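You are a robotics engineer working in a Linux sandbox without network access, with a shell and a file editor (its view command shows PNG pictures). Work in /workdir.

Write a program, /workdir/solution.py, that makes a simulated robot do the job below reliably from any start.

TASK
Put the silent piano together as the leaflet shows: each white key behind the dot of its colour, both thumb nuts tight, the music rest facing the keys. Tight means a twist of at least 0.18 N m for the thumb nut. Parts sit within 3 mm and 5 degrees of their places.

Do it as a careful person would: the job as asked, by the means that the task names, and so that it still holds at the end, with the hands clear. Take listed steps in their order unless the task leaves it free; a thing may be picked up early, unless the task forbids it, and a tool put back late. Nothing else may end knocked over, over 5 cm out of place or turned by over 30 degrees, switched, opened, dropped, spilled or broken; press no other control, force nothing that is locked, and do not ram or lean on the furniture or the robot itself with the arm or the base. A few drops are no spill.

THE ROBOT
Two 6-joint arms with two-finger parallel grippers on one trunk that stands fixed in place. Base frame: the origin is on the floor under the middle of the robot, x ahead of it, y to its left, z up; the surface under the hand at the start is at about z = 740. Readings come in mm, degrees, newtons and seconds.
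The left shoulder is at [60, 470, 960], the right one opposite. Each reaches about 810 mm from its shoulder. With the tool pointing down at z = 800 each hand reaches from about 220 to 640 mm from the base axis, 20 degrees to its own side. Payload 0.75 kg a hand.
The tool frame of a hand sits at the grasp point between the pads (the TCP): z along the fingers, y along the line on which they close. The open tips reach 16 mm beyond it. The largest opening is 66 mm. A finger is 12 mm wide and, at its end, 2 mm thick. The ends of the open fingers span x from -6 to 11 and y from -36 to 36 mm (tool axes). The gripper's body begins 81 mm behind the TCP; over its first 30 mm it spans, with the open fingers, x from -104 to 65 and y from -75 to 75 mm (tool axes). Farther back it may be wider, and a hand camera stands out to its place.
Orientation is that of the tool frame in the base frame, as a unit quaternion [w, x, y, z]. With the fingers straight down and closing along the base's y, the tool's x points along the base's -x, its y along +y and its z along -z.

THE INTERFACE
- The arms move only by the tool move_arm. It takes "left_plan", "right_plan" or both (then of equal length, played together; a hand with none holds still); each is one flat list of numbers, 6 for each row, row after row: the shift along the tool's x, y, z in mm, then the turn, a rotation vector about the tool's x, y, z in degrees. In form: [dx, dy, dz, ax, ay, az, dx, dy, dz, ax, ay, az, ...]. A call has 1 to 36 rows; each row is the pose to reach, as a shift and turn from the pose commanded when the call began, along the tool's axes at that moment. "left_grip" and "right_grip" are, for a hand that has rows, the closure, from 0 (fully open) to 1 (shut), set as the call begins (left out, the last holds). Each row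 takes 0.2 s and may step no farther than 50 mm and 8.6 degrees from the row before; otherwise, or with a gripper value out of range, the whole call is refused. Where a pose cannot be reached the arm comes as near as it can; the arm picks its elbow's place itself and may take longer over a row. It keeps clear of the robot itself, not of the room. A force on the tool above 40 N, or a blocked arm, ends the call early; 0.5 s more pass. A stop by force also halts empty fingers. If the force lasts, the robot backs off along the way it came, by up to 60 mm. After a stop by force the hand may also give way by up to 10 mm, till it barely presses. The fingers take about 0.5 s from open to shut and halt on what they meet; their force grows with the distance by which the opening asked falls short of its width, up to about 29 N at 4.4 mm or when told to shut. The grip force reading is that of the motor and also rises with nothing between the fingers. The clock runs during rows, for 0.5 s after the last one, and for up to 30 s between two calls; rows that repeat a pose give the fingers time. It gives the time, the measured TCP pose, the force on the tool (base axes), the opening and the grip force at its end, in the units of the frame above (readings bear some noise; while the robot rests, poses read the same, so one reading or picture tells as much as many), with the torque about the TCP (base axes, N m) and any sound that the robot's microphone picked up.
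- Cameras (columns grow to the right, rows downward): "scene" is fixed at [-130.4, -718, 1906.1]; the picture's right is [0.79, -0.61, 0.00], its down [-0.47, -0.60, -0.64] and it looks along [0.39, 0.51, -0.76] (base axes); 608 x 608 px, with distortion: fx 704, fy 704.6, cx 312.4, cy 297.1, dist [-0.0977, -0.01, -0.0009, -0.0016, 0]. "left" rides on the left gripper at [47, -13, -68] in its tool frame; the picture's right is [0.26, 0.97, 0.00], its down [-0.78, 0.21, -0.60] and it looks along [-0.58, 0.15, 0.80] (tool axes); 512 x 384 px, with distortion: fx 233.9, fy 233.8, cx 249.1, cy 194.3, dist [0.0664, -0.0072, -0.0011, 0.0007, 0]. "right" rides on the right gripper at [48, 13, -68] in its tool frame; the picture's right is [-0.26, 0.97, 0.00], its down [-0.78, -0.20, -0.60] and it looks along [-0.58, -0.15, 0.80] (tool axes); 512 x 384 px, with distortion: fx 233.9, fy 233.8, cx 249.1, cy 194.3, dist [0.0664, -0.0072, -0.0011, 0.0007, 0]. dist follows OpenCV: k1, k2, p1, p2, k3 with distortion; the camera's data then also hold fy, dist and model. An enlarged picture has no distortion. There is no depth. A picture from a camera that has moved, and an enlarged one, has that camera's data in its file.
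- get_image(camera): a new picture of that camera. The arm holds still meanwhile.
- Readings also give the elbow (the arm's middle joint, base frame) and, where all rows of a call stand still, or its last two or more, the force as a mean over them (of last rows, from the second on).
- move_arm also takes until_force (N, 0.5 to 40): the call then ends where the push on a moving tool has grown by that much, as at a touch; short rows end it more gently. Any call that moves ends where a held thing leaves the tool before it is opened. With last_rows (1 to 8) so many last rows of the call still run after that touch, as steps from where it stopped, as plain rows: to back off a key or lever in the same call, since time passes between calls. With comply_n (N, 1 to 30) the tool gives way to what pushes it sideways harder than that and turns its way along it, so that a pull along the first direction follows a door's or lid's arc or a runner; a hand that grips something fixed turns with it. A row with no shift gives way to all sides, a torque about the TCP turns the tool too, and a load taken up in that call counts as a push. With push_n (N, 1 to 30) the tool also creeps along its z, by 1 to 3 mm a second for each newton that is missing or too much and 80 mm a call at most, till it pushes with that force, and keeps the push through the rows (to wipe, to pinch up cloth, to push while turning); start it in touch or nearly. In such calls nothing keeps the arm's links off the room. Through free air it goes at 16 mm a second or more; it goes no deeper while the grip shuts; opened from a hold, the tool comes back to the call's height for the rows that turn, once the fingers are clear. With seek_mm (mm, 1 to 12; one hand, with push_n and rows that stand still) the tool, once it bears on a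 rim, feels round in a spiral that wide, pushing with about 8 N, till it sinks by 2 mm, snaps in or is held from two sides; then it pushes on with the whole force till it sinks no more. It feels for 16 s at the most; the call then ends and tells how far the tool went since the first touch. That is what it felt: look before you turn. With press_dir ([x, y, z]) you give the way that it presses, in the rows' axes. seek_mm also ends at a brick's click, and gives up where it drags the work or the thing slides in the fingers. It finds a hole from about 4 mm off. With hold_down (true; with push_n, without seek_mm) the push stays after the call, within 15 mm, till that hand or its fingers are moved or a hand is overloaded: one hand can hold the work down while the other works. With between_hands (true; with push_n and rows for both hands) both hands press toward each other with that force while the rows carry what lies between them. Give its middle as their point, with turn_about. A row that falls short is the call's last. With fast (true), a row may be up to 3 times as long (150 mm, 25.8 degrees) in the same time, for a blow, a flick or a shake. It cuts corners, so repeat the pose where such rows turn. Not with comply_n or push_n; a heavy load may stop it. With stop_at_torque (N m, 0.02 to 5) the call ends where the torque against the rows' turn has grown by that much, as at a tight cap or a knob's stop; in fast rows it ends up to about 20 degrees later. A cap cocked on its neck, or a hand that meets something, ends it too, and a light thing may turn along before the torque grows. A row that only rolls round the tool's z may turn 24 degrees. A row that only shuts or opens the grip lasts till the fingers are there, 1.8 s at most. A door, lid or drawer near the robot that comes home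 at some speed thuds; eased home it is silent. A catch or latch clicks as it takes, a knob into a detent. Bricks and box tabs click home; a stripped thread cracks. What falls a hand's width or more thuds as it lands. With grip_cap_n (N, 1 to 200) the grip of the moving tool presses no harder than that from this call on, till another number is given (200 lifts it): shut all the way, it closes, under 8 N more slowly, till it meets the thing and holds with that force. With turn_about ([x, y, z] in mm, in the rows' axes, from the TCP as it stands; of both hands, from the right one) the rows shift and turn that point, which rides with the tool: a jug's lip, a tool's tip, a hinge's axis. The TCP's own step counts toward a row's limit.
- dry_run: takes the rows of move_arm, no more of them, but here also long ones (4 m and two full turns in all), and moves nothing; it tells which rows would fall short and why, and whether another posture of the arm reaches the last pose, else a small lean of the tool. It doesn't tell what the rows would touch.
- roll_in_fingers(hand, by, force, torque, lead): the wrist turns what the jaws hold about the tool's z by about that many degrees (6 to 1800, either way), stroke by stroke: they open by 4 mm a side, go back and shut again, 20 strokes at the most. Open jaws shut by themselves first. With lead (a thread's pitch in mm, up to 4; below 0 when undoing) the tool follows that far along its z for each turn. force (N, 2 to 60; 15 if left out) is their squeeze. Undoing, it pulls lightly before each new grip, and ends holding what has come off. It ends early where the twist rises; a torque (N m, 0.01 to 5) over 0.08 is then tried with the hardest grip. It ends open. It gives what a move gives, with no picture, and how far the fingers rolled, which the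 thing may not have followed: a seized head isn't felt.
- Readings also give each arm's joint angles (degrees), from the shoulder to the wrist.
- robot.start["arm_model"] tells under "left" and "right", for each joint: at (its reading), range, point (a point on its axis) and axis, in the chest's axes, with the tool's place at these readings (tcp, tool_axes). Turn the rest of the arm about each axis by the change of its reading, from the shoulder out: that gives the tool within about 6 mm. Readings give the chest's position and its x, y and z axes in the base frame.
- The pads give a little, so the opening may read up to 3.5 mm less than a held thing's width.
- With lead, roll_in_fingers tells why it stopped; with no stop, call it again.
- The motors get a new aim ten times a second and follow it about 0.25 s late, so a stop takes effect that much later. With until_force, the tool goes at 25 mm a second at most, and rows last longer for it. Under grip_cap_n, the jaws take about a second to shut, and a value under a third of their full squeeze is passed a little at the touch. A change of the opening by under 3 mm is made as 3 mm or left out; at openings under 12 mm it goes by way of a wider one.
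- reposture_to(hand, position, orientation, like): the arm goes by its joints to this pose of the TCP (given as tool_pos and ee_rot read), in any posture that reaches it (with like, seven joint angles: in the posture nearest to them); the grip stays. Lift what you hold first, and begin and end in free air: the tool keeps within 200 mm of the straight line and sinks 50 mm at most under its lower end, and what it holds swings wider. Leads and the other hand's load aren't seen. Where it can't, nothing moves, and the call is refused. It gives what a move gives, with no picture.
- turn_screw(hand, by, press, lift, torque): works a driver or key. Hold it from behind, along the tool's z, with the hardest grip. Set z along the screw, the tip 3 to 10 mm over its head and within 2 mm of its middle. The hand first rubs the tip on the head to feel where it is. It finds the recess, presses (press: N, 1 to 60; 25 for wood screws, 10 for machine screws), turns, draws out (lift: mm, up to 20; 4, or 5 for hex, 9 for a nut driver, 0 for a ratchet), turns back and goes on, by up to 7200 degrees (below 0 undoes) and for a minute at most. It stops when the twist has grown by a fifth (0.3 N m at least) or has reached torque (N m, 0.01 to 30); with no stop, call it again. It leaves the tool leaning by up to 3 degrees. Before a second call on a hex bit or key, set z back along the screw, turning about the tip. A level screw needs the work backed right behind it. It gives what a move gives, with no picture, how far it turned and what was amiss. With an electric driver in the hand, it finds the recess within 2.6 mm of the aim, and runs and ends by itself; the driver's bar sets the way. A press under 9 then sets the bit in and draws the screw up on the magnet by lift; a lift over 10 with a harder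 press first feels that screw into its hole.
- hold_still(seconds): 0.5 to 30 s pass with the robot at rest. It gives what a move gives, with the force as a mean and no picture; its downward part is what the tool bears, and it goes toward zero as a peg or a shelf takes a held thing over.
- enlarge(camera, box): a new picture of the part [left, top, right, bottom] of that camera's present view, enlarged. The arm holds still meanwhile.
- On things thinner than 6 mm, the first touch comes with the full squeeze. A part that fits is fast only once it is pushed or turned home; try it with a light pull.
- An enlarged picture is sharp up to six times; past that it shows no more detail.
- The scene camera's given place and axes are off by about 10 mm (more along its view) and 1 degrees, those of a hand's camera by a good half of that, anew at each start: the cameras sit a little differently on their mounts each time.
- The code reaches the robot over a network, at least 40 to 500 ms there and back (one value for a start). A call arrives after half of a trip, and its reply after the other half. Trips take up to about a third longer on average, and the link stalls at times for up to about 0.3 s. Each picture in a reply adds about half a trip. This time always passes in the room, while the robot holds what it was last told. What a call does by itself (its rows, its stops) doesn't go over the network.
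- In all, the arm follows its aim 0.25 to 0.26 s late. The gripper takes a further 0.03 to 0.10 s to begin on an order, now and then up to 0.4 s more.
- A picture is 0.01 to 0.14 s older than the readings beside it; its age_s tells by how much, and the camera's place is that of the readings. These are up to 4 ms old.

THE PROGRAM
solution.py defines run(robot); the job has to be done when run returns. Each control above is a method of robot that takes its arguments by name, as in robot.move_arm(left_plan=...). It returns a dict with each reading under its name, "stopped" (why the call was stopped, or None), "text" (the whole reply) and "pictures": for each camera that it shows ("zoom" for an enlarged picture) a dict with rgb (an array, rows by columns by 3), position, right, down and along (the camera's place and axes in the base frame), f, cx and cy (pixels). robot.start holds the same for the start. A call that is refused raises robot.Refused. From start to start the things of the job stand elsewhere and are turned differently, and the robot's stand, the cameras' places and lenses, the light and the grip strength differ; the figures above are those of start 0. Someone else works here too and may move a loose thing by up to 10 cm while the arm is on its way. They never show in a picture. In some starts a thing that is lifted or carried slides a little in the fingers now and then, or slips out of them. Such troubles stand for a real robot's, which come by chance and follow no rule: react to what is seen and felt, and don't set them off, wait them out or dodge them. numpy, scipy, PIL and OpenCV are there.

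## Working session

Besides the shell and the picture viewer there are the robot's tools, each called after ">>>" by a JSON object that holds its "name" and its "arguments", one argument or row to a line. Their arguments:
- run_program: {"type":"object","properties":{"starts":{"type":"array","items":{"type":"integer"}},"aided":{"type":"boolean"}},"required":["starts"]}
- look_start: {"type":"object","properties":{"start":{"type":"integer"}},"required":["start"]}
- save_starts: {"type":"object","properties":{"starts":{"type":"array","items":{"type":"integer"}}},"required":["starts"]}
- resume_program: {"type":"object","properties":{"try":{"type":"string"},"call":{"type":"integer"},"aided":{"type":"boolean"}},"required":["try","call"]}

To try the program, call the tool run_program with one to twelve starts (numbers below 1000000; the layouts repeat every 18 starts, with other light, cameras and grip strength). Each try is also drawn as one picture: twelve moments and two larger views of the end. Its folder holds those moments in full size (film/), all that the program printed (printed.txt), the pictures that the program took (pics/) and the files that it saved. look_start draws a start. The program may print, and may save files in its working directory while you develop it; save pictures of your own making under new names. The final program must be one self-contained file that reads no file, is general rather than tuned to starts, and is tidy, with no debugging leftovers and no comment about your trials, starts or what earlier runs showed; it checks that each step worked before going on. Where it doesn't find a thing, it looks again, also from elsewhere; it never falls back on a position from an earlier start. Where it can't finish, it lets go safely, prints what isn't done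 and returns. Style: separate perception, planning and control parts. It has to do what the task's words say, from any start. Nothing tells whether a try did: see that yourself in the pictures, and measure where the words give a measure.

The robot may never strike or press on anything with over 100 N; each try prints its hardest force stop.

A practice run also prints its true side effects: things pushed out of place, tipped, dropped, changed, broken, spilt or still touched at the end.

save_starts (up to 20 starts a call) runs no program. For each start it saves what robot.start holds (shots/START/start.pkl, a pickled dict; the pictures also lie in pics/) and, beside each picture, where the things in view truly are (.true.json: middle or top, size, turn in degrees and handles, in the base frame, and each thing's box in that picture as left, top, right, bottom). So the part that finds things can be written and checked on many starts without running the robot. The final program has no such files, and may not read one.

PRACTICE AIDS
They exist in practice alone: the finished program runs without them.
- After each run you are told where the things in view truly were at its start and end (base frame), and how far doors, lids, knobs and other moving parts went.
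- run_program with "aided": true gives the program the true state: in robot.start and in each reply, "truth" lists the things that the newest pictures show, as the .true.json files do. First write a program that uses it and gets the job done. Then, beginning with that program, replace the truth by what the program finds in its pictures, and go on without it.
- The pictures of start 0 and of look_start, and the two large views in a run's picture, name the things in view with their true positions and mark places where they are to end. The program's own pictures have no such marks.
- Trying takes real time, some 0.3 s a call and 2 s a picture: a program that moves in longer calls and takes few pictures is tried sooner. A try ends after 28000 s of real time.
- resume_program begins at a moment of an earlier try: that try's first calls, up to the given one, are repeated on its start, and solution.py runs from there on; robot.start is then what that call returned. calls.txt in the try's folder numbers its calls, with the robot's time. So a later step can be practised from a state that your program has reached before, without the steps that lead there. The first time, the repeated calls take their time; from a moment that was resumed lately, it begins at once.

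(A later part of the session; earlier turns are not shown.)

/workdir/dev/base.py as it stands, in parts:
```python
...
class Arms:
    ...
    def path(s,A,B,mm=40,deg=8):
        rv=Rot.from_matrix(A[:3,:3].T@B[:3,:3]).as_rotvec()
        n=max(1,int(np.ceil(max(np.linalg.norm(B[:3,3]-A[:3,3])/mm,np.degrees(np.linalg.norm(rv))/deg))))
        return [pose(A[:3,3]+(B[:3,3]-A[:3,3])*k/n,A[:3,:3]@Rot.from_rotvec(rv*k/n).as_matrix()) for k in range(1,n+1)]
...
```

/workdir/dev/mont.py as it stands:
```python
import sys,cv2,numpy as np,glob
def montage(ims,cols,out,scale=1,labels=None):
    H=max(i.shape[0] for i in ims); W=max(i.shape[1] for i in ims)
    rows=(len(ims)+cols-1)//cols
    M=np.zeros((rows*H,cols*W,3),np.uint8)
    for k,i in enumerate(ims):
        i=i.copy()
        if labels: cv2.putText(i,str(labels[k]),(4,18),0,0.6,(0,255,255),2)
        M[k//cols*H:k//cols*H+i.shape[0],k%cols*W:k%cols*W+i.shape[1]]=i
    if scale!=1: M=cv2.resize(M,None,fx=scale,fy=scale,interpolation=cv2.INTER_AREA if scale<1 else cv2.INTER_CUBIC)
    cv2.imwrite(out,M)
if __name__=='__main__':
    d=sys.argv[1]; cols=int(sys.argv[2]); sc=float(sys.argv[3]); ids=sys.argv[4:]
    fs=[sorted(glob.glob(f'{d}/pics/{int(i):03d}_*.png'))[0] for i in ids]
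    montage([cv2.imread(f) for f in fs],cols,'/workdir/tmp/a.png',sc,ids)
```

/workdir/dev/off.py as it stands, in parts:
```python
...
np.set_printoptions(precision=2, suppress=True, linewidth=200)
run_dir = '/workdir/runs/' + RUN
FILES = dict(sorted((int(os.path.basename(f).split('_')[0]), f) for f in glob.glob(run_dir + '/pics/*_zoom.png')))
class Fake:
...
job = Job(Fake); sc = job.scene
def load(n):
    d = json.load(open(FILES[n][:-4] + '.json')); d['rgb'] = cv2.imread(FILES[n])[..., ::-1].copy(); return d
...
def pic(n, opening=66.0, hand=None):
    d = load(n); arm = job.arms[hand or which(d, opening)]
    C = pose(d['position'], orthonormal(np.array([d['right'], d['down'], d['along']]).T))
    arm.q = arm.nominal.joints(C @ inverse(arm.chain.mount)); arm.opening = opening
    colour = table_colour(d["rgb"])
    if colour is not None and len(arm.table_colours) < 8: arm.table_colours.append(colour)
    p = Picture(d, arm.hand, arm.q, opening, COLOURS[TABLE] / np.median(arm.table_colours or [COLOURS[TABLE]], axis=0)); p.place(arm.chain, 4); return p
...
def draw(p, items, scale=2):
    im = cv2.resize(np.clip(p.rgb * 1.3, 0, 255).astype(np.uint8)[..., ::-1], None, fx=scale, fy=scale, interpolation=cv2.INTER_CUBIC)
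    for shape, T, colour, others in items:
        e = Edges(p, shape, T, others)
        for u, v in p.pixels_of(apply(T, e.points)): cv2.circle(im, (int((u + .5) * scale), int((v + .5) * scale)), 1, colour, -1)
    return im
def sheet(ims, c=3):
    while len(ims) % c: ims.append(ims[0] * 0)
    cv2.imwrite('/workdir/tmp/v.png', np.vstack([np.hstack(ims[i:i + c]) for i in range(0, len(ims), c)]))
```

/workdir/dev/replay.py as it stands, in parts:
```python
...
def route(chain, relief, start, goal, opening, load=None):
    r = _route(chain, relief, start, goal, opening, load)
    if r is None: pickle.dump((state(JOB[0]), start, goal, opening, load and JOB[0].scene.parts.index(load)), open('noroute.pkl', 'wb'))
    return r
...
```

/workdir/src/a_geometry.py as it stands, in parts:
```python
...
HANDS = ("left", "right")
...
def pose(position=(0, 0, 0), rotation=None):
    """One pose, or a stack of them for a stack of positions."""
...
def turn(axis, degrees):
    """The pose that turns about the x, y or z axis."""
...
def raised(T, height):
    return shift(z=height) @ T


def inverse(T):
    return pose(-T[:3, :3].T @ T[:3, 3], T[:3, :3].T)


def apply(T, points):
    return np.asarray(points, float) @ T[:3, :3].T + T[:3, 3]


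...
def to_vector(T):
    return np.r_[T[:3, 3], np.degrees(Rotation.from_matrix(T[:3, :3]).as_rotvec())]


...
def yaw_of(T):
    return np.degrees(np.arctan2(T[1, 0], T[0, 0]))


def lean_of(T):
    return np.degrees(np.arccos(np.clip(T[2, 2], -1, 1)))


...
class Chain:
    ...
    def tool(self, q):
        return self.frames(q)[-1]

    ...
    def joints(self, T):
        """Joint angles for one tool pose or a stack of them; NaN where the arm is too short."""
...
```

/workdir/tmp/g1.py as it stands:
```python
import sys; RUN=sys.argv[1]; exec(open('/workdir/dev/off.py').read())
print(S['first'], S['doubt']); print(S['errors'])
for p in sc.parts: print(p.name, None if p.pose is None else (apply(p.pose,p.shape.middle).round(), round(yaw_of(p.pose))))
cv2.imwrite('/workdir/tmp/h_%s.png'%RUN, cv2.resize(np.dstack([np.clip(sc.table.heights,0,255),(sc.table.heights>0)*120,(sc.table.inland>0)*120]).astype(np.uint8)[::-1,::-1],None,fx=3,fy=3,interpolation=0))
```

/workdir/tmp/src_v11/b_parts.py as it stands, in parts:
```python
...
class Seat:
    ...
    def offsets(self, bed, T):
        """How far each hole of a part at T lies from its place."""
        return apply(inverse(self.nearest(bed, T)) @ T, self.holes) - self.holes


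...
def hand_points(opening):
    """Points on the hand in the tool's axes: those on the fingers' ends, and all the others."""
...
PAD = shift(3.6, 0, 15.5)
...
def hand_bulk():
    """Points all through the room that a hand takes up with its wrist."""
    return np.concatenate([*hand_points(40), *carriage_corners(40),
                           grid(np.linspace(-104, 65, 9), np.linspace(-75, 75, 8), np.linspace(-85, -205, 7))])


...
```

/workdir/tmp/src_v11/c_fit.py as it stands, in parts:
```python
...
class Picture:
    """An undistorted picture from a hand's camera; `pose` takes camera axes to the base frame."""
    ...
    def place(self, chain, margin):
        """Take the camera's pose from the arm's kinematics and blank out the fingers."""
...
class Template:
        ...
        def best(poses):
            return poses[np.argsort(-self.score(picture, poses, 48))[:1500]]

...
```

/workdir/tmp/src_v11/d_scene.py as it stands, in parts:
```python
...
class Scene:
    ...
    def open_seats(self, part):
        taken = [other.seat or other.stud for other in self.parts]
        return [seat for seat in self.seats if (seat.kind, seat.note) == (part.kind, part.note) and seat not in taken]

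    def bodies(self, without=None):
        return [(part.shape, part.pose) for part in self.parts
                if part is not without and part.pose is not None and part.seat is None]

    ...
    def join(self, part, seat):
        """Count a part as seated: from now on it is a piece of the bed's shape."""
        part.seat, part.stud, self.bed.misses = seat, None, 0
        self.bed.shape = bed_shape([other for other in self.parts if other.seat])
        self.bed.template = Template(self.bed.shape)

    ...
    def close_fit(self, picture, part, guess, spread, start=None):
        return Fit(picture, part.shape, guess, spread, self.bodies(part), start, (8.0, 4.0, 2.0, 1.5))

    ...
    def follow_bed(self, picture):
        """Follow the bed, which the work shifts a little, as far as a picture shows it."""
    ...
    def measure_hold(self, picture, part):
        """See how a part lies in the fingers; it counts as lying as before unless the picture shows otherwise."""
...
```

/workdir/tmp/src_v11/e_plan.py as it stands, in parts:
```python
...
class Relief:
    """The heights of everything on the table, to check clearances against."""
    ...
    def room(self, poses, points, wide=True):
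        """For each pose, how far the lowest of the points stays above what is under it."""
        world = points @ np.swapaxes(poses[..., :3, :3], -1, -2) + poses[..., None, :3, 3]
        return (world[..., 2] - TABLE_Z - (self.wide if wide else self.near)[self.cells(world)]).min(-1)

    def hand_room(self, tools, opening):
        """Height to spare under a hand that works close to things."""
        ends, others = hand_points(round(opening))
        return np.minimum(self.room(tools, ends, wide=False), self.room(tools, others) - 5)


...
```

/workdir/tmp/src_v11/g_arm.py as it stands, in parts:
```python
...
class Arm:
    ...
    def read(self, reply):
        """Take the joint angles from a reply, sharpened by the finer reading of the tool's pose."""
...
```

View /workdir/tmp/v.png

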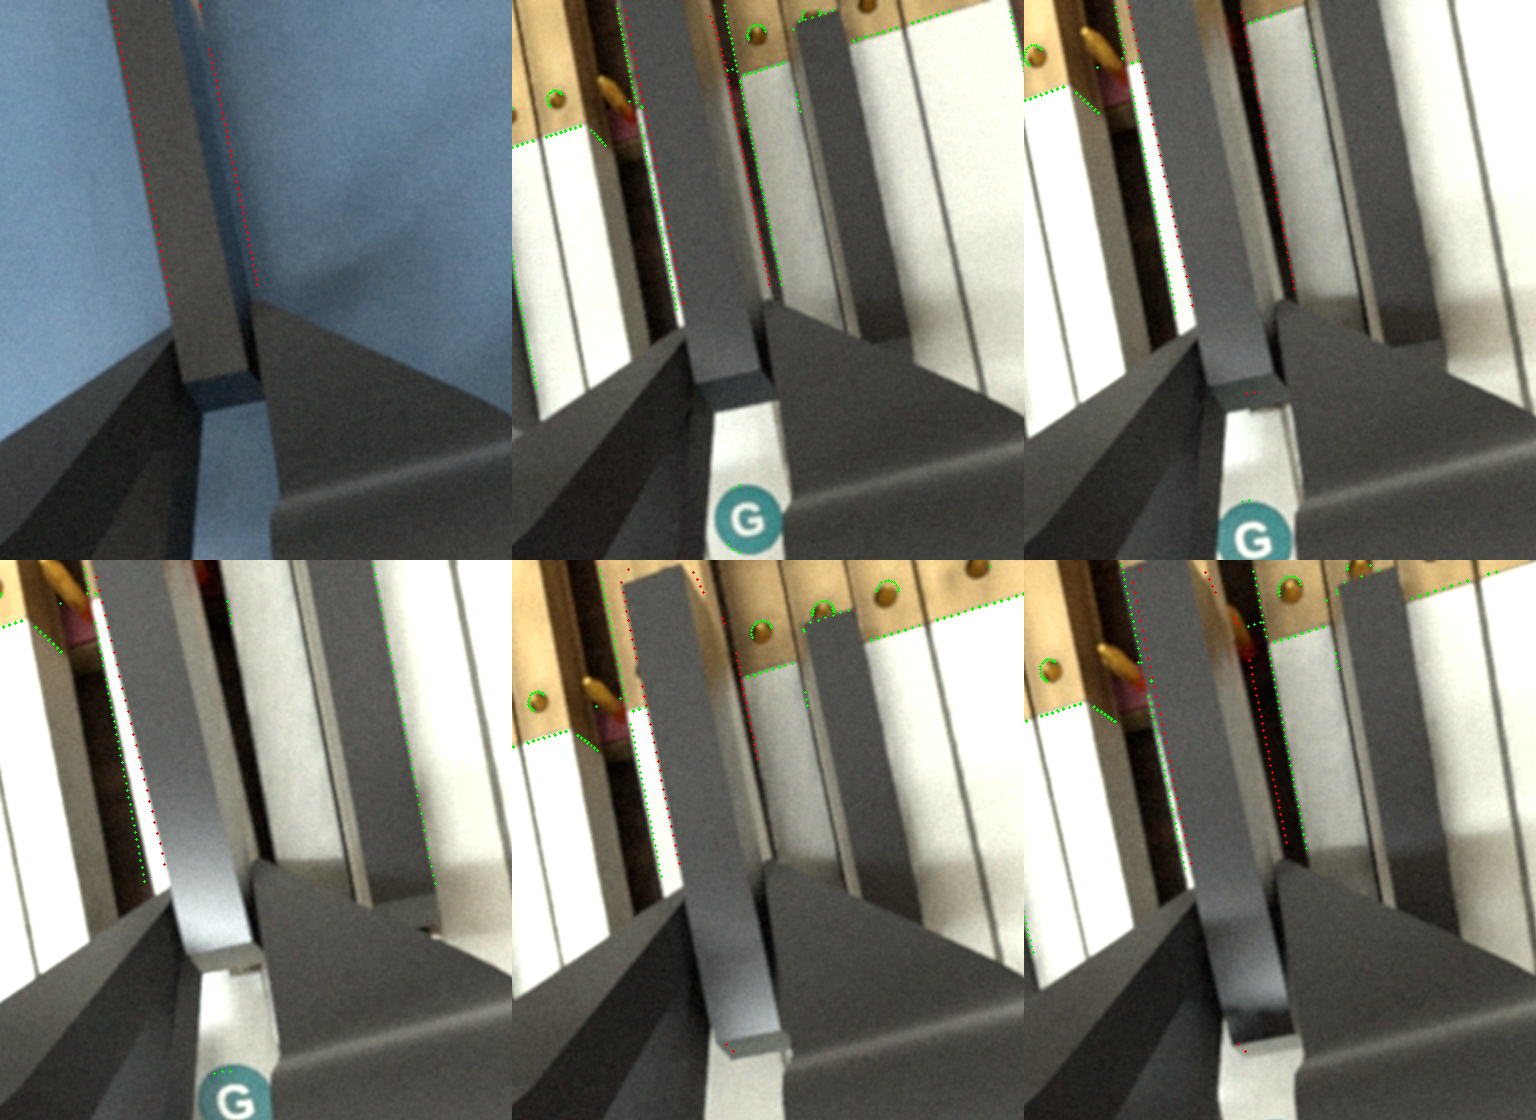

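```bash
cd /workdir; for d in runs/01[2-8]_*; do echo -n "$(basename $d):$(find $d -name 'p_*.pkl' -size +1k | wc -l)/$(find $d -name log.pkl -size +1k| wc -l) "; done; echo; ls runs/016_start9 | head -12; cat dev/lib.py | head -70
```

```text
012_start0:0/1 012_start3:0/1 012_start7:0/1 012_start9:0/1 013_start0:0/1 013_start3:0/1 013_start7:0/1 013_start9:0/1 014_start0:0/0 014_start1:0/1 014_start10:0/0 014_start11:0/1 014_start2:0/1 014_start3:0/0 014_start4:0/1 014_start5:0/1 014_start6:0/0 014_start7:0/1 014_start8:0/0 014_start9:0/1 015_start0:9/1 015_start1:17/1 015_start11:16/1 015_start2:39/1 015_start3:9/1 015_start4:12/1 015_start5:34/1 015_start7:28/1 015_start9:23/1 016_start0:0/0 016_start10:0/0 016_start12:0/0 016_start13:0/0 016_start14:0/0 016_start15:0/0 016_start16:0/0 016_start17:0/0 016_start3:0/0 016_start6:0/0 016_start8:0/0 016_start9:0/0 017_start18:0/0 017_start19:0/0 017_start20:0/0 017_start21:0/0 017_start22:0/0 017_start23:0/0 017_start25:0/0 017_start27:0/0 017_start28:0/0 017_start29:0/0 017_start34:0/0 017_start35:0/0 018_start1:0/0 018_start12:0/0 018_start36:0/0 018_start39:0/0 018_start4:0/0 018_start42:0/0 018_start44:0/0 018_start48:0/0 018_start49:0/0 018_start50:0/0 018_start51:0/0 018_start53:0/0 
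p
import os; os.environ["OMP_NUM_THREADS"]=os.environ["OPENBLAS_NUM_THREADS"]="1"
import sys,json,glob,pickle,time; sys.path.insert(0,'/workdir/dev')
for f in sorted(glob.glob('/workdir/src/*.py')): exec(compile(open(f).read(),f,'exec'))
from mont import montage
np.set_printoptions(precision=2,suppress=True,linewidth=200)
def camT(p): return pose(p['position'],orthonormal(np.array([p['right'],p['down'],p['along']]).T))
def read(r,h):
    q=r[h+'_ee_rot']; return pose(r[h+'_tool_pos'],Rotation.from_quat([q[1],q[2],q[3],q[0]]).as_matrix())
def overlay(pic,bodies,sc=1,reach=1.5):
    im=cv2.resize(np.clip(pic.rgb,0,255).astype(np.uint8)[...,::-1],None,fx=sc,fy=sc,interpolation=cv2.INTER_CUBIC)
    for k,(shape,T) in enumerate(bodies):
        e=Edges(pic,shape,T,bodies[:k]+bodies[k+1:])
        if not len(e.ids): continue
        e.search(T,reach*max(1,pic.f/400)); uv=pic.pixels_of(apply(T,e.points)); m=np.full(len(uv),9.); m[e.found]=np.abs(e.misses(T)[0])/e.slack[e.found]
        for q,mm,f in zip(uv,m,e.found): cv2.circle(im,tuple(np.round((q+.5)*sc-.5).astype(int).tolist()),1,(0,255,0) if mm<.7 else (0,255,255) if f else (0,0,255),-1)
    return im
class Pics:
    def __init__(s,run):
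        os.makedirs(run+'/p',exist_ok=True)
        for f in glob.glob(run+'/p_*.pkl'): os.rename(f,f.replace('/p_','/p/'))
        s.run=run; s.ids=sorted(int(os.path.basename(f)[:-4]) for f in glob.glob(run+'/p/*.pkl')); s.n=len(s.ids)
    def __len__(s): return s.n
    def __getitem__(s,n): return pickle.load(open('%s/p/%d.pkl'%(s.run,n),'rb'))
def load(run):
    L=pickle.load(open(run+'/log.pkl','rb')); ch={}
    if not isinstance(L['pics'],list): L['pics']=Pics(run)
    for h,(s,m,e) in L['state']['chains'].items(): ch[h]=Chain(s,m); ch[h].errors=e.copy()
    def pic(n,margin=4):
        d=L['pics'][n]; p=Picture(d,d['hand'],d['q'],d['opening'],d['gain']); p.place(ch[d['hand']],margin); p.number=n; return p
    return L,ch,pic
def tri(obs):
    A=np.zeros((3,3)); b=np.zeros(3); R=[]
    for p,uv in obs:
        d=unit(p.rays(np.array(uv,float))); M=np.eye(3)-np.outer(d,d); A+=M; b+=M@p.pose[:3,3]; R.append((M,p.pose[:3,3]))
    X=np.linalg.solve(A,b); return X,max(np.linalg.norm(M@(X-o)) for M,o in R)
def ortho(p,T,z,xr,yr,res=0.2):
    xs,ys=np.arange(*xr,res),np.arange(*yr,res)[::-1]; P=np.stack([*np.meshgrid(xs,ys),np.full((len(ys),len(xs)),z)],-1)
    uv=p.pixels_of(apply(T,P)).astype(np.float32); return cv2.remap(np.clip(p.rgb,0,255).astype(np.uint8)[...,::-1],uv[...,0],uv[...,1],cv2.INTER_CUBIC)
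def wire(p,bodies,sc=1,im=None):
    im=cv2.resize(np.clip(p.rgb,0,255).astype(np.uint8)[...,::-1],None,fx=sc,fy=sc,interpolation=cv2.INTER_CUBIC) if im is None else im
    for shape,T in bodies:
        for q in p.pixels_of(apply(T,shape.points)):
            if np.abs(q).max()<3000: cv2.circle(im,tuple(np.round((q+.5)*sc-.5).astype(int).tolist()),0,(0,255,0),-1)
    return im
_SC=[]; _BED={}
def scene_at(L,ch,n,fresh=False):
    if not _SC or fresh: _SC[:]=[Scene(ch)]
    sc=_SC[0]; sc.chains=ch; rows=L['pics'][n]['parts'] if n is not None else L['state']['parts']
    for p,(nm,T,holder,in_hand,seat,grasp,*last) in zip(sc.parts,rows):
        p.pose,p.last_pose,p.holder,p.in_hand,p.grasp=T,last[0] if last else T,holder,in_hand,None if grasp is None or grasp>=len(p.grasps) else p.grasps[grasp]
        p.seat=None if seat is None else sc.seats[seat]
    key=tuple(r[4] for r in rows)
    if key not in _BED: sc.join(sc.bed,None); _BED[key]=(sc.bed.shape,sc.bed.template)
    sc.bed.shape,sc.bed.template=_BED[key]
    if L['state']['table'] is not None: t=sc.table=TableMap.__new__(TableMap); t.inland,t.heights=L['state']['table']
    return sc
```

```bash
cd /workdir; (for s in 59 58; do python3 tmp/g1.py 019_start$s > tmp/o$s.txt 2>&1; done & for s in 63 57; do python3 tmp/g1.py 019_start$s > tmp/o$s.txt 2>&1; done; wait); cat >> dev/off.py <<'EOF'
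def guess_state(n):
    """hand and opening by the dark fingers"""
    d = load(n); g = np.log(d['rgb'].mean(2) + 10.); best = None
    for h in HANDS:
        for o in (11, 18, 25, 36, 66):
            if (h, o) not in MASKS:
                p = Picture(d, h, job.arms[h].q, o, 1.0); p.place(job.arms[h].chain, 0); m = p.blind.astype(np.uint8)
                MASKS[h, o] = (m > 0, (cv2.dilate(m, np.ones((13, 13), np.uint8)) > m))
            m, ring = MASKS[h, o]; s = np.percentile(g[m], 95) - g[ring].mean()
            if best is None or s < best[0]: best = (s, h, o)
    return best[1:]
MASKS = {}
EOF
cat > tmp/g5.py <<'EOF'
import sys; RUN='019_start'+sys.argv[1]; exec(open('/workdir/dev/off.py').read())
last=None; line=''
for n in FILES:
    if n<max(S['first'],int(sys.argv[2])) or n>int(sys.argv[3]): continue
    h,o=guess_state(n); p=pic(n,o,h); T=job.arms[h].tool(); P=apply(inverse(sc.bed.pose)@T@PAD,(0,0,0))
    on=abs(P[0])<125 and abs(P[1])<140 and P[2]<90 and o<18
    if on: line+=' %d(%.0f,%.0f,%.0f/%.0f)'%(n,*P,lean_of(T@turn('x',180)))
    elif line: print(last,line); line=''
    if not on: last=(n,h,o)
print(last,line)
EOF
python3 tmp/g5.py 59 0 640; python3 tmp/g5.py 63 0 300
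```

```text
(84, 'right', 11)  87(-17,54,63/21) 91(-18,57,57/20) 94(-18,58,48/20) 98(-17,56,34/21)
(111, 'right', 18)  113(37,1,56/22) 115(36,0,36/22) 120(37,0,33/17)
(131, 'left', 11)  133(-86,-34,65/22) 137(-87,-32,57/22) 139(-87,-32,36/22) 142(-85,-34,72/21)
(164, 'right', 18)  166(66,59,71/23) 169(63,58,56/23) 171(64,58,34/23)
(213, 'right', 18)  215(-30,57,56/30) 217(-30,57,43/31)
(307, 'right', 18)  310(11,58,67/23)
(312, 'right', 25)  314(10,59,34/23)
(323, 'right', 11)  325(24,57,69/22) 328(23,58,60/22) 330(24,59,45/22)
(339, 'right', 11)  341(52,72,68/29) 347(50,73,57/30) 349(51,73,43/30)
(399, 'right', 18)  401(-47,58,63/39) 403(-45,59,53/39) 405(-46,59,50/40) 410(-47,59,50/41) 414(-46,59,50/42)
(418, 'right', 18)  421(-45,61,56/44)
(427, 'right', 25)  431(-46,60,51/46)
(451, 'right', 25)  453(-48,46,51/29) 457(-48,45,50/28) 462(-48,45,50/28)
(470, 'right', 18)  472(-46,46,51/27) 476(-48,46,50/27) 480(-47,46,50/28)
(487, 'right', 18)  489(-47,46,50/27) 494(-47,45,50/27) 498(-47,45,50/27)
(512, 'right', 11)  514(-45,58,71/29) 517(-46,57,55/28) 519(-45,57,46/29) 524(-44,56,42/28)
(547, 'right', 18)  550(-73,-5,69/30) 555(-71,-6,53/30) 558(-73,-5,57/30) 560(-73,-4,42/30)
(592, 'right', 25)  594(2,45,59/25)
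(634, 'right', 36) 
(79, 'right', 11)  81(35,58,68/22) 84(36,57,54/22)
(91, 'left', 66)  94(36,57,68/24)
(101, 'right', 11)  103(-16,53,64/21) 108(-17,58,56/22) 110(-18,57,34/22) 113(-17,57,68/22)
(120, 'right', 11)  122(-58,43,72/39) 125(-61,41,55/39) 127(-64,45,52/40) 131(-60,42,68/41) 133(-59,41,55/41) 135(-63,45,52/42) 140(-60,42,68/43) 143(-60,43,56/43) 145(-60,42,49/43) 150(-59,41,43/44) 153(-58,41,76/44)
(174, 'right', 11)  177(81,0,70/22) 179(81,-0,56/22) 181(80,-0,44/22)
(210, 'right', 11)  213(-31,60,73/23) 215(-31,58,54/22)
(242, 'right', 11)  244(66,59,71/23) 247(63,58,56/22) 249(63,57,42/22)
(273, 'right', 11)  275(-85,1,69/22) 280(-88,-1,54/21) 282(-88,-0,36/21) 285(-88,-0,69/22) 290(-88,-3,60/22)
(298, 'left', 11) 
```

```bash
cd /workdir; cat > tmp/mz.py <<'EOF'
import sys, os, cv2, numpy as np, glob
w=int(sys.argv[1]); ims=[]
for arg in sys.argv[2:]:
    run,ns=arg.split(':'); d='/workdir/runs/'+run
    fs=dict(sorted((int(os.path.basename(f).split('_')[0]),f) for f in glob.glob(d+'/pics/*_zoom.png')))
    for r in ns.split(','):
        lo,hi=map(int,(r.split('-')*2)[:2])
        for n in fs:
            if lo<=n<=hi:
                im=cv2.imread(fs[n]); im=cv2.resize(im,(w,int(w*im.shape[0]/im.shape[1])),interpolation=cv2.INTER_AREA)
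                cv2.putText(im,'%s:%d'%(run.split('start')[1],n),(2,12),0,0.45,(0,255,255),1); ims.append(im)
c=max(1,1536//w)
while len(ims)%c: ims.append(ims[0]*0)
cv2.imwrite('/workdir/tmp/v.png',np.vstack([np.hstack(ims[i:i+c]) for i in range(0,len(ims),c)]))
EOF
python3 tmp/mz.py 384 019_start59:395-405,421,431,453,457 019_start63:120-127,135,150 019_start62:324-332,352
```

```text
(no output)
```

View /workdir/tmp/v.png

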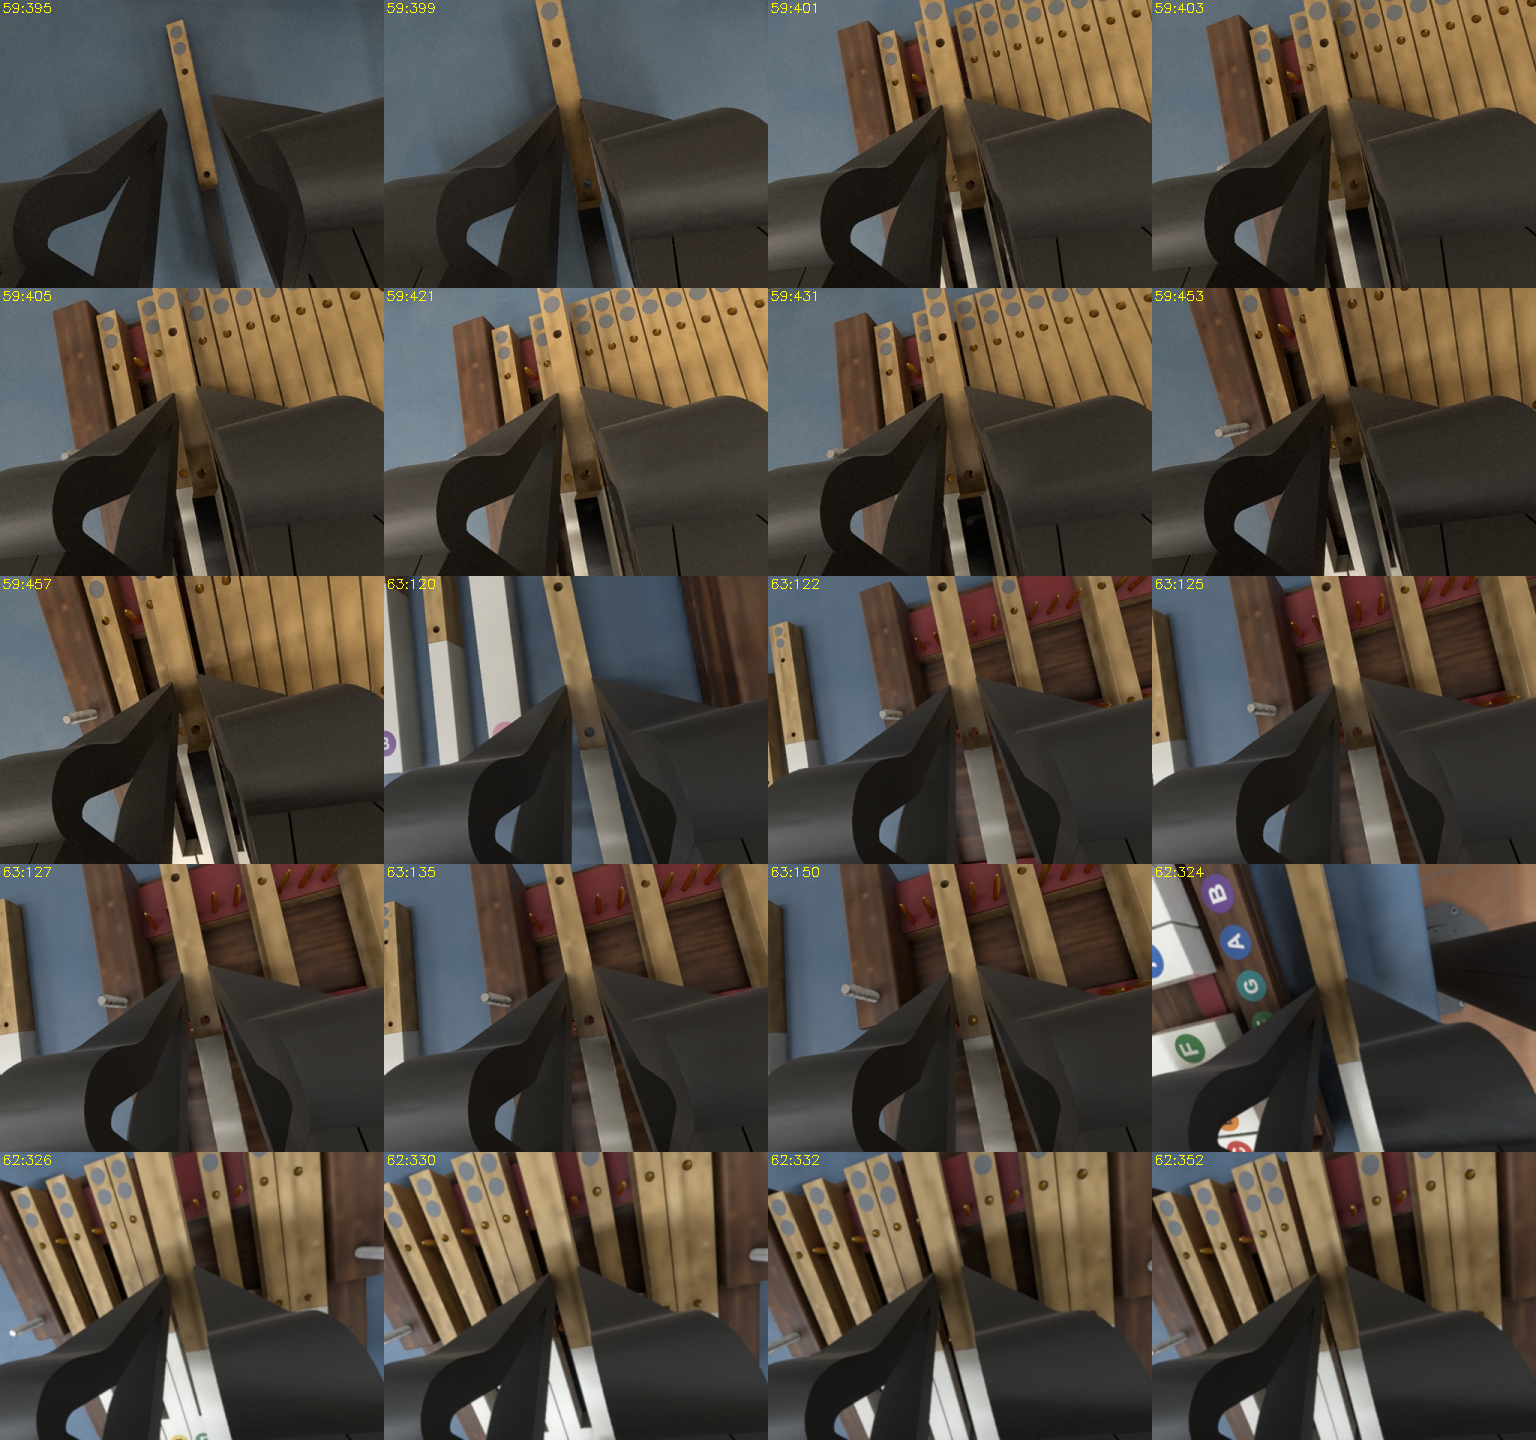

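```bash
cd /workdir; cat > tmp/g6.py <<'EOF'
import sys
CASES={'63':('63','right',[5,3],[],1,None,[(22,38,(120,122,125,127,131,133,135,140,143,145,150))],(122,125,127,133,143,150)),
 '59':('59','right',range(8),[3,4],None,1,[(38,38,(399,401,403,405,410,414,421,431))],(401,403,405,414,421,431)),
 '59b':('59','right',range(8),[3,4],None,1,[(22,30,(451,453,457,462))],(451,453,457,462))}
s,hand,whites,bl,note,bseat,seqs,show=CASES[sys.argv[1]]
RUN='019_start'+s; exec(open('/workdir/dev/off.py').read())
arm=job.arms[hand]; blacks=[p for p in sc.parts if p.kind=='black']; bs=[s for s in sc.seats if s.kind=='black']
for k in whites: sc.join(sc.white_keys[k], sc.open_seats(sc.white_keys[k])[0])
for p,k in zip(blacks,bl): sc.join(p,bs[k])
key=blacks[4] if note is None else sc.white_keys[note]; seat=bs[bseat] if note is None else sc.open_seats(key)[0]
def G(y,tilt): return next(g for g in key.grasps if g.exact and g.tilt==tilt and abs(apply(g.hold@PAD,(0,0,0))[1]-y)<1 and g.hold[1,0]>0)
ims=[]
for y,tilt,ns in seqs:
    g=G(y,tilt); key.holder,key.grasp,key.in_hand=hand,g,inverse(g.hold)
    for k,n in enumerate(ns):
        p=pic(n,11.0,hand); sc.measure_hold(p,key)
        f=sc.close_fit(p,key,key.pose,sc.AT_REST/100)
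        if k: sc.follow_bed(p)
        print(n,arm.q.round(),to_vector(g.hold@key.in_hand),f.count,'%.2f'%f.share, seat.offsets(sc.bed.pose,key.pose).ravel() if k else '', sc.bed.pose[:3,3], '%.1f'%yaw_of(sc.bed.pose))
        if n in show: ims.append(draw(p,[(key.shape,key.pose,(0,0,255),sc.bodies(key)),(sc.bed.shape,sc.bed.pose,(0,255,0),sc.bodies(sc.bed))])[:600,200:712])
sheet(ims)
EOF
python3 tmp/g6.py 63; python3 tmp/g6.py 59
```

```text
120 [  61.   61.   52.  -42.   50. -102.] [ 0.52  0.18  0.42 -0.02  0.04 -0.06] 160 0.84  [ 529.4  -147.48  740.  ] -86.4
122 [  45.   48.   70.  -42.   39. -109.] [ 0.59  0.2   0.96 -0.57  0.06 -0.09] 153 0.89 [ 1.27  1.5  37.47  1.34  1.5  37.82] [ 529.03 -147.51  740.29] -86.5
125 [  46.   50.   70.  -44.   38. -107.] [ 0.64  0.2   1.43 -1.04  0.08 -0.07] 161 0.97 [-1.07 -0.19 21.58 -0.81 -0.19 21.51] [ 528.96 -147.37  739.81] -86.5
127 [  46.   51.   69.  -47.   37. -105.] [ 0.51 -0.29  2.07 -2.97  0.09 -0.2 ] 165 0.99 [-4.04  3.51 18.6  -4.44  3.5  17.75] [ 529.22 -147.47  739.77] -86.5
131 [  46.   48.   71.  -48.   37. -104.] [ 0.54 -0.24  2.44 -2.91  0.1  -0.26] 159 0.97 [-0.46  0.73 34.37 -0.52  0.72 34.83] [ 529.26 -147.63  740.32] -86.5
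133 [  46.   49.   71.  -49.   37. -102.] [ 0.54 -0.24  2.59 -3.04  0.11 -0.23] 171 1.00 [ 0.22 -0.26 21.38  0.79 -0.27 21.39] [ 528.98 -147.51  740.02] -86.5
135 [  46.   50.   71.  -52.   35. -100.] [ 0.57 -0.87  2.68 -4.6   0.12 -0.06] 157 0.95 [-3.65  2.56 18.42 -4.69  2.55 18.13] [ 529.15 -147.57  739.77] -86.5
140 [  47.   48.   73.  -52.   37. -100.] [ 0.62 -0.83  3.02 -4.55  0.14 -0.02] 150 0.91 [-0.66 -0.21 34.1  -0.62 -0.21 34.42] [ 529.13 -147.58  740.28] -86.5
143 [ 47.  49.  72. -53.  36. -98.] [ 0.65 -0.82  3.25 -4.72  0.15  0.01] 160 0.97 [-0.46  0.43 22.   -0.23  0.43 22.36] [ 529.39 -147.61  740.24] -86.5
145 [ 47.  50.  72. -55.  36. -97.] [ 0.67 -1.1   3.51 -5.96  0.17  0.12] 163 0.98 [-0.58  0.05 16.09 -0.71  0.05 15.29] [ 529.37 -147.42  739.75] -86.4
150 [ 47.  51.  74. -58.  34. -93.] [ 0.65 -1.48  4.13 -7.48  0.18  0.11] 171 0.98 [ 0.35 -1.11  9.98  0.02 -1.12  8.4 ] [ 529.18 -147.45  739.93] -86.5
399 [ 17.  51.  72. -40.  76. -62.] [ 0.67 -0.05 -1.36  0.83  0.1   0.16] 108 0.77  [501.01 -89.49 740.  ] -93.2
401 [  50.   58.   52.  -42.   55. -111.] [ 0.74 -0.18 -1.31  0.96  0.14  0.17] 89 0.87 [-2.17 -0.26 25.75 -2.1  -0.3  28.17] [500.95 -89.94 739.69] -93.3
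403 [  50.   59.   52.  -43.   54. -109.] [ 0.75 -0.17 -1.26  0.88  0.16  0.18] 74 0.85 [-0.61  1.66 15.17  0.04  1.61 17.91] [500.77 -90.01 739.53] -93.3
405 [  50.   59.   52.  -44.   54. -109.] [ 0.51 -0.68 -0.36 -0.45  0.15 -0.01] 80 0.90 [-1.32  0.9  13.4  -0.51  0.88 15.01] [501.01 -89.99 739.37] -93.3
410 [  51.   59.   53.  -46.   53. -107.] [ 0.18 -1.15  0.7  -1.9   0.12 -0.2 ] 83 0.86 [-1.9   0.97 13.18 -1.38  0.96 14.64] [500.68 -89.59 739.35] -93.3
414 [  51.   58.   55.  -48.   51. -104.] [ 0.1  -1.59  1.42 -2.92  0.11 -0.31] 84 0.86 [-1.79  0.99 12.93 -1.31  0.97 14.72] [500.82 -89.75 739.48] -93.3
421 [  51.   58.   56.  -50.   51. -103.] [ 0.17 -1.61  1.55 -2.99  0.12 -0.25] 87 0.80 [-0.97  2.84 18.42 -0.38  2.76 21.69] [500.79 -89.84 739.78] -93.3
431 [ 52.  58.  58. -55.  51. -98.] [ 0.34 -2.06  4.12 -7.24  0.24  0.04] 96 0.86 [-1.64  1.59 13.58 -1.42  1.58 14.99] [500.88 -89.58 739.63] -93.4
```

View /workdir/tmp/v.png

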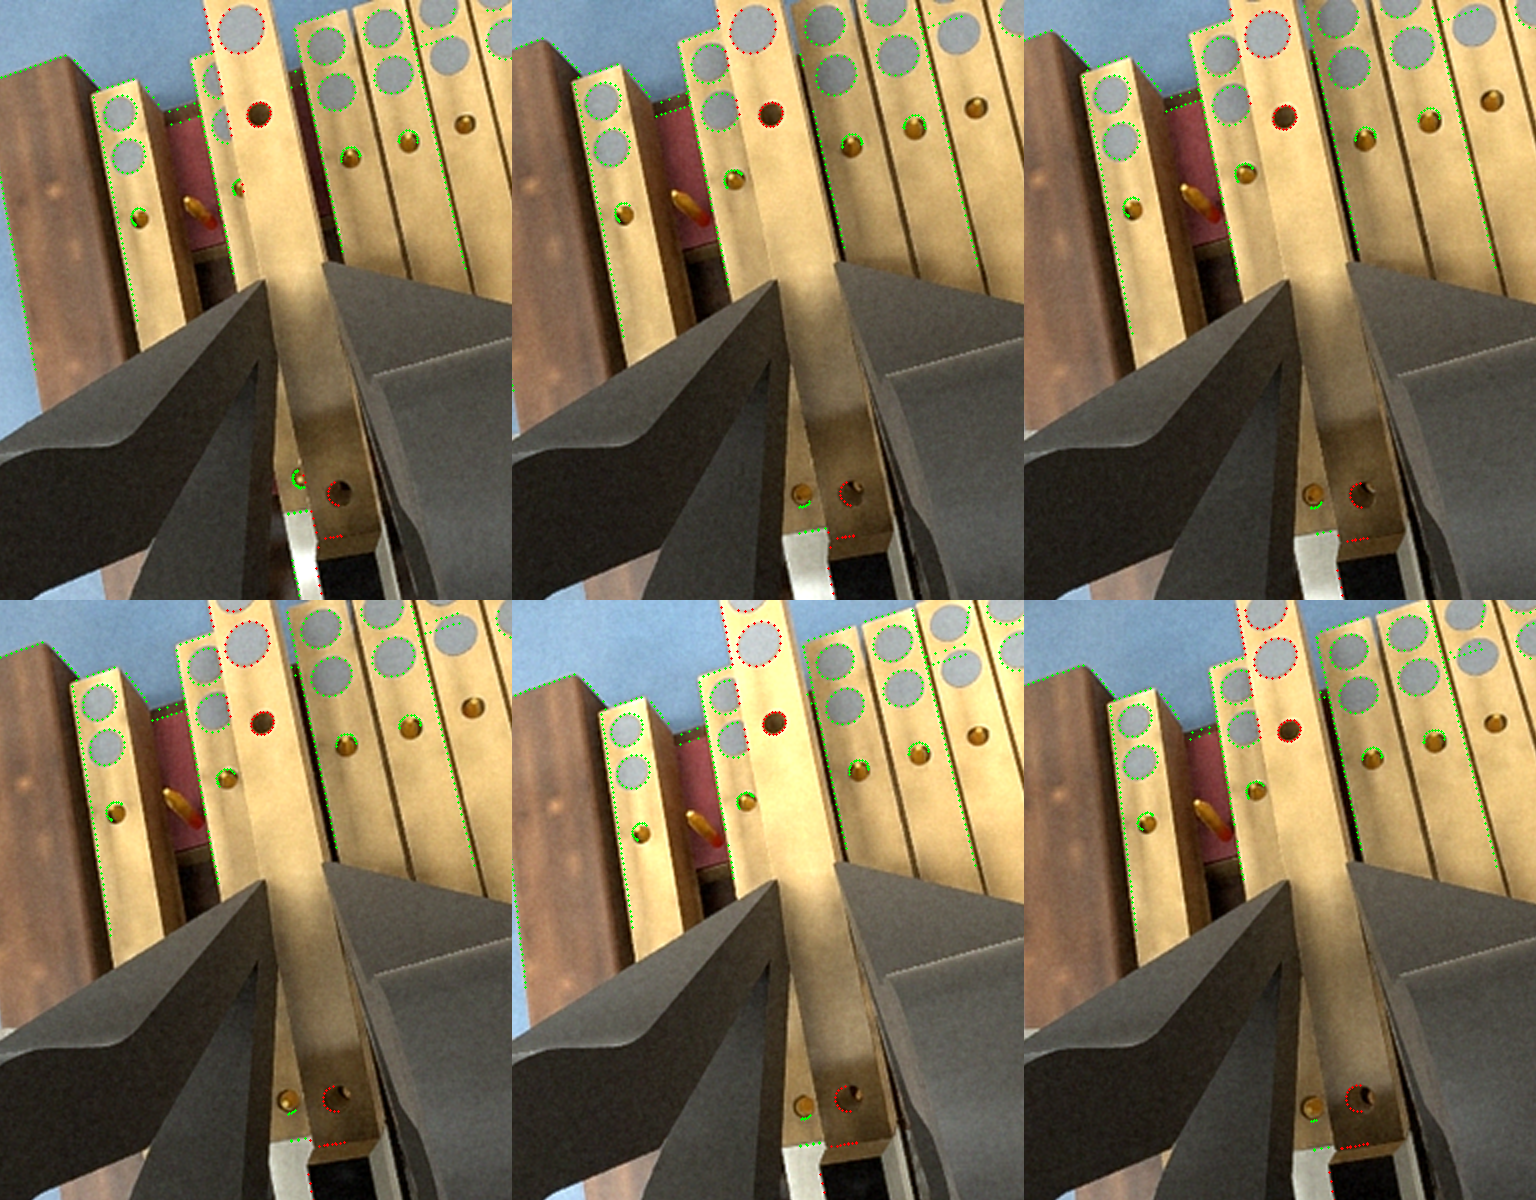

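```bash
cd /workdir; python3 tmp/mz.py 512 019_start61:505,549-571; cat > tmp/g7.py <<'EOF'
RUN='019_start61'; exec(open('/workdir/dev/off.py').read())
arm=job.arms['right']; rest=sc.parts[-1]; print(rest.pose[:3,3],yaw_of(rest.pose))
for p in sc.parts:
    if p.kind in ('white','black'): p.pose=None
R=Relief(sc)
for n,o in ((549,24),(551,66),(553,66),(556,66),(558,25),(562,11),(569,25),(571,25)):
    p=pic(n,o,'right'); T=arm.tool(); print(n, arm.q.round(0), apply(T@PAD,(0,0,0)).round(), T[:3,2], 'room %.1f'%R.hand_room(T,o), 'bulk %.1f'%R.room(T,hand_bulk()))
EOF
python3 tmp/g7.py; sed -n 240,258p src/b_parts.py
```

```text
[ 398.16 -276.6   740.  ] -79.72754589267461
549 [  36.   41.   83.  -22.   45. -109.] [ 533. -196.  775.] [ 0.33 -0.05 -0.94] room 31.5 bulk 9.8
551 [  45.   -0.  114.  -41.   33. -148.] [ 443. -187.  989.] [ 0.67  0.21 -0.71] room 190.0 bulk 183.1
553 [  30.   53.   55.   -4.   76. -128.] [ 547. -205.  781.] [-0.02 -0.05 -1.  ] room 38.5 bulk 39.2
556 [ 61.  37.  58. -45.  92. -95.] [444. -99. 984.] [ 0.57 -0.4  -0.72] room 202.8 bulk 204.9
558 [  15.   38.   86.   -6.   47. -162.] [ 572. -346.  783.] [ 0.2  -0.   -0.98] room 41.5 bulk 41.5
562 [  15.   40.   86.   -6.   44. -161.] [ 571. -346.  762.] [ 0.21 -0.   -0.98] room 20.7 bulk 20.7
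569 [12. 39. 84. 12. 58. 95.] [ 536. -326.  780.] [-0.01  0.2  -0.98] room 38.8 bulk 38.7
571 [-12.  44.  84.  39.  70.  58.] [ 536. -437.  786.] [-0.01  0.61 -0.79] room 42.2 bulk 42.2


def carriage_corners(opening):
    """The corners of the slides that carry the fingers."""
    return [grid((-45, -5), side * (opening / 2 + np.array([12, 70])), (-58, -44)) for side in (-1, 1)]


@lru_cache
def hand_points(opening):
    """Points on the hand in the tool's axes: those on the fingers' ends, and all the others."""
    ends, others = [], []
    for corners in finger_corners(opening):
        levels = corners.reshape(-1, 4, 3)
        for fraction in np.r_[0:0.6:0.075, 0.75, 1.0]:
            a, b, c, d = levels[0] + fraction * (levels[1] - levels[0])
            ring = np.concatenate([np.linspace(a, c, 5), np.linspace(b, d, 5)])
            (ends if fraction < 0.6 else others).append(ring)
        others.append(levels[2])
    others += [grid((-25, 0, 22), np.linspace(-78, 78, 12), [-66]),
```

View /workdir/tmp/v.png

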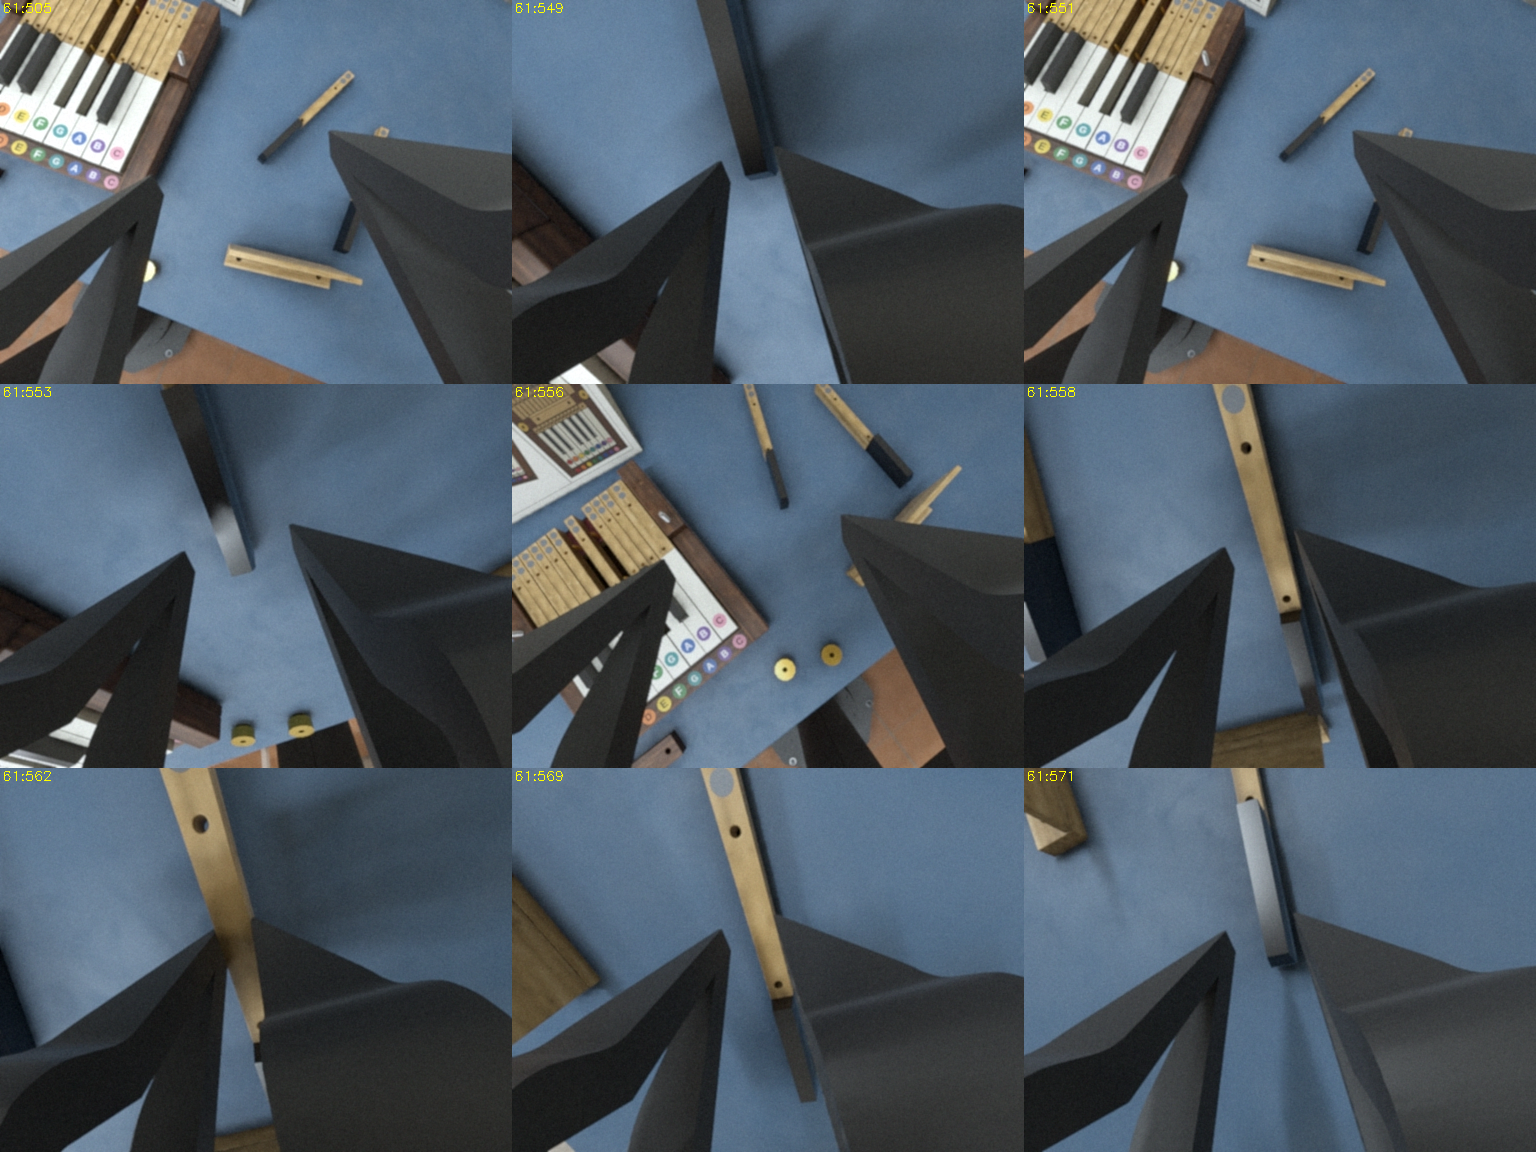

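```bash
cd /workdir; cat > tmp/g8.py <<'EOF'
RUN='019_start61'; exec(open('/workdir/dev/off.py').read())
arm=job.arms['right']; rest=sc.parts[-1]; key=sc.parts[9]
for p in sc.parts:
    if p.kind in ('white','black'): p.pose=None
pic(562,11,'right'); a=arm.q; pic(569,11,'right'); b=arm.chain.joints(raised(arm.tool(),-20))
g=next(g for g in key.grasps if g.exact and g.tilt==12 and abs(apply(g.hold@PAD,(0,0,0))[1]-38)<1 and g.hold[1,0]>0)
key.holder,key.in_hand='right',inverse(g.hold)
way=route(arm.chain,Relief(sc),a,b,11,key)
P=KDTree(apply(rest.pose,rest.shape.points))
for q in way[::4]:
    T=arm.chain.tool(q); print(q.round(), apply(T@PAD,(0,0,0)).round(), *['%.0f'%P.query(apply(T,X))[0].min() for X in (apply(key.in_hand,key.shape.points), np.concatenate(hand_points(11)), hand_bulk())])
EOF
python3 tmp/g8.py
```

```text
[  15.   39.   86.   -6.   45. -161.] [ 571. -346.  769.] 23 29 28
[  15.   36.   86.   -6.   48. -161.] [ 571. -346.  797.] 23 53 51
[  15.   36.   85.   -5.   50. -150.] [ 570. -347.  803.] 27 60 58
[  15.   36.   85.   -4.   51. -134.] [ 567. -347.  802.] 41 61 54
[  15.   36.   85.   -3.   51. -119.] [ 565. -347.  802.] 60 70 51
[  15.   36.   85.   -2.   52. -103.] [ 562. -347.  801.] 86 64 33
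[ 14.  36.  85.  -1.  53. -87.] [ 559. -347.  801.] 116 60 37
[ 14.  36.  85.   0.  53. -72.] [ 556. -346.  800.] 123 63 42
[ 14.  36.  85.   1.  54. -56.] [ 552. -345.  800.] 113 61 52
[ 14.  36.  84.   2.  55. -41.] [ 550. -344.  800.] 93 68 68
[ 14.  36.  84.   4.  55. -25.] [ 547. -342.  800.] 70 70 70
[13. 36. 84.  5. 56. -9.] [ 544. -340.  800.] 52 66 66
[13. 37. 84.  6. 57.  6.] [ 542. -338.  800.] 45 70 70
[13. 37. 84.  7. 58. 22.] [ 541. -335.  800.] 48 67 67
[13. 37. 84.  8. 58. 37.] [ 539. -333.  801.] 63 68 68
[12. 37. 83.  9. 59. 53.] [ 538. -331.  802.] 73 76 74
[12. 37. 83. 10. 60. 69.] [ 537. -329.  802.] 87 66 64
[12. 37. 83. 11. 60. 84.] [ 536. -327.  803.] 105 65 46
[12. 38. 83. 12. 60. 96.] [ 536. -326.  796.] 103 61 35
[12. 41. 84. 13. 56. 95.] [ 536. -326.  768.] 103 40 21
```

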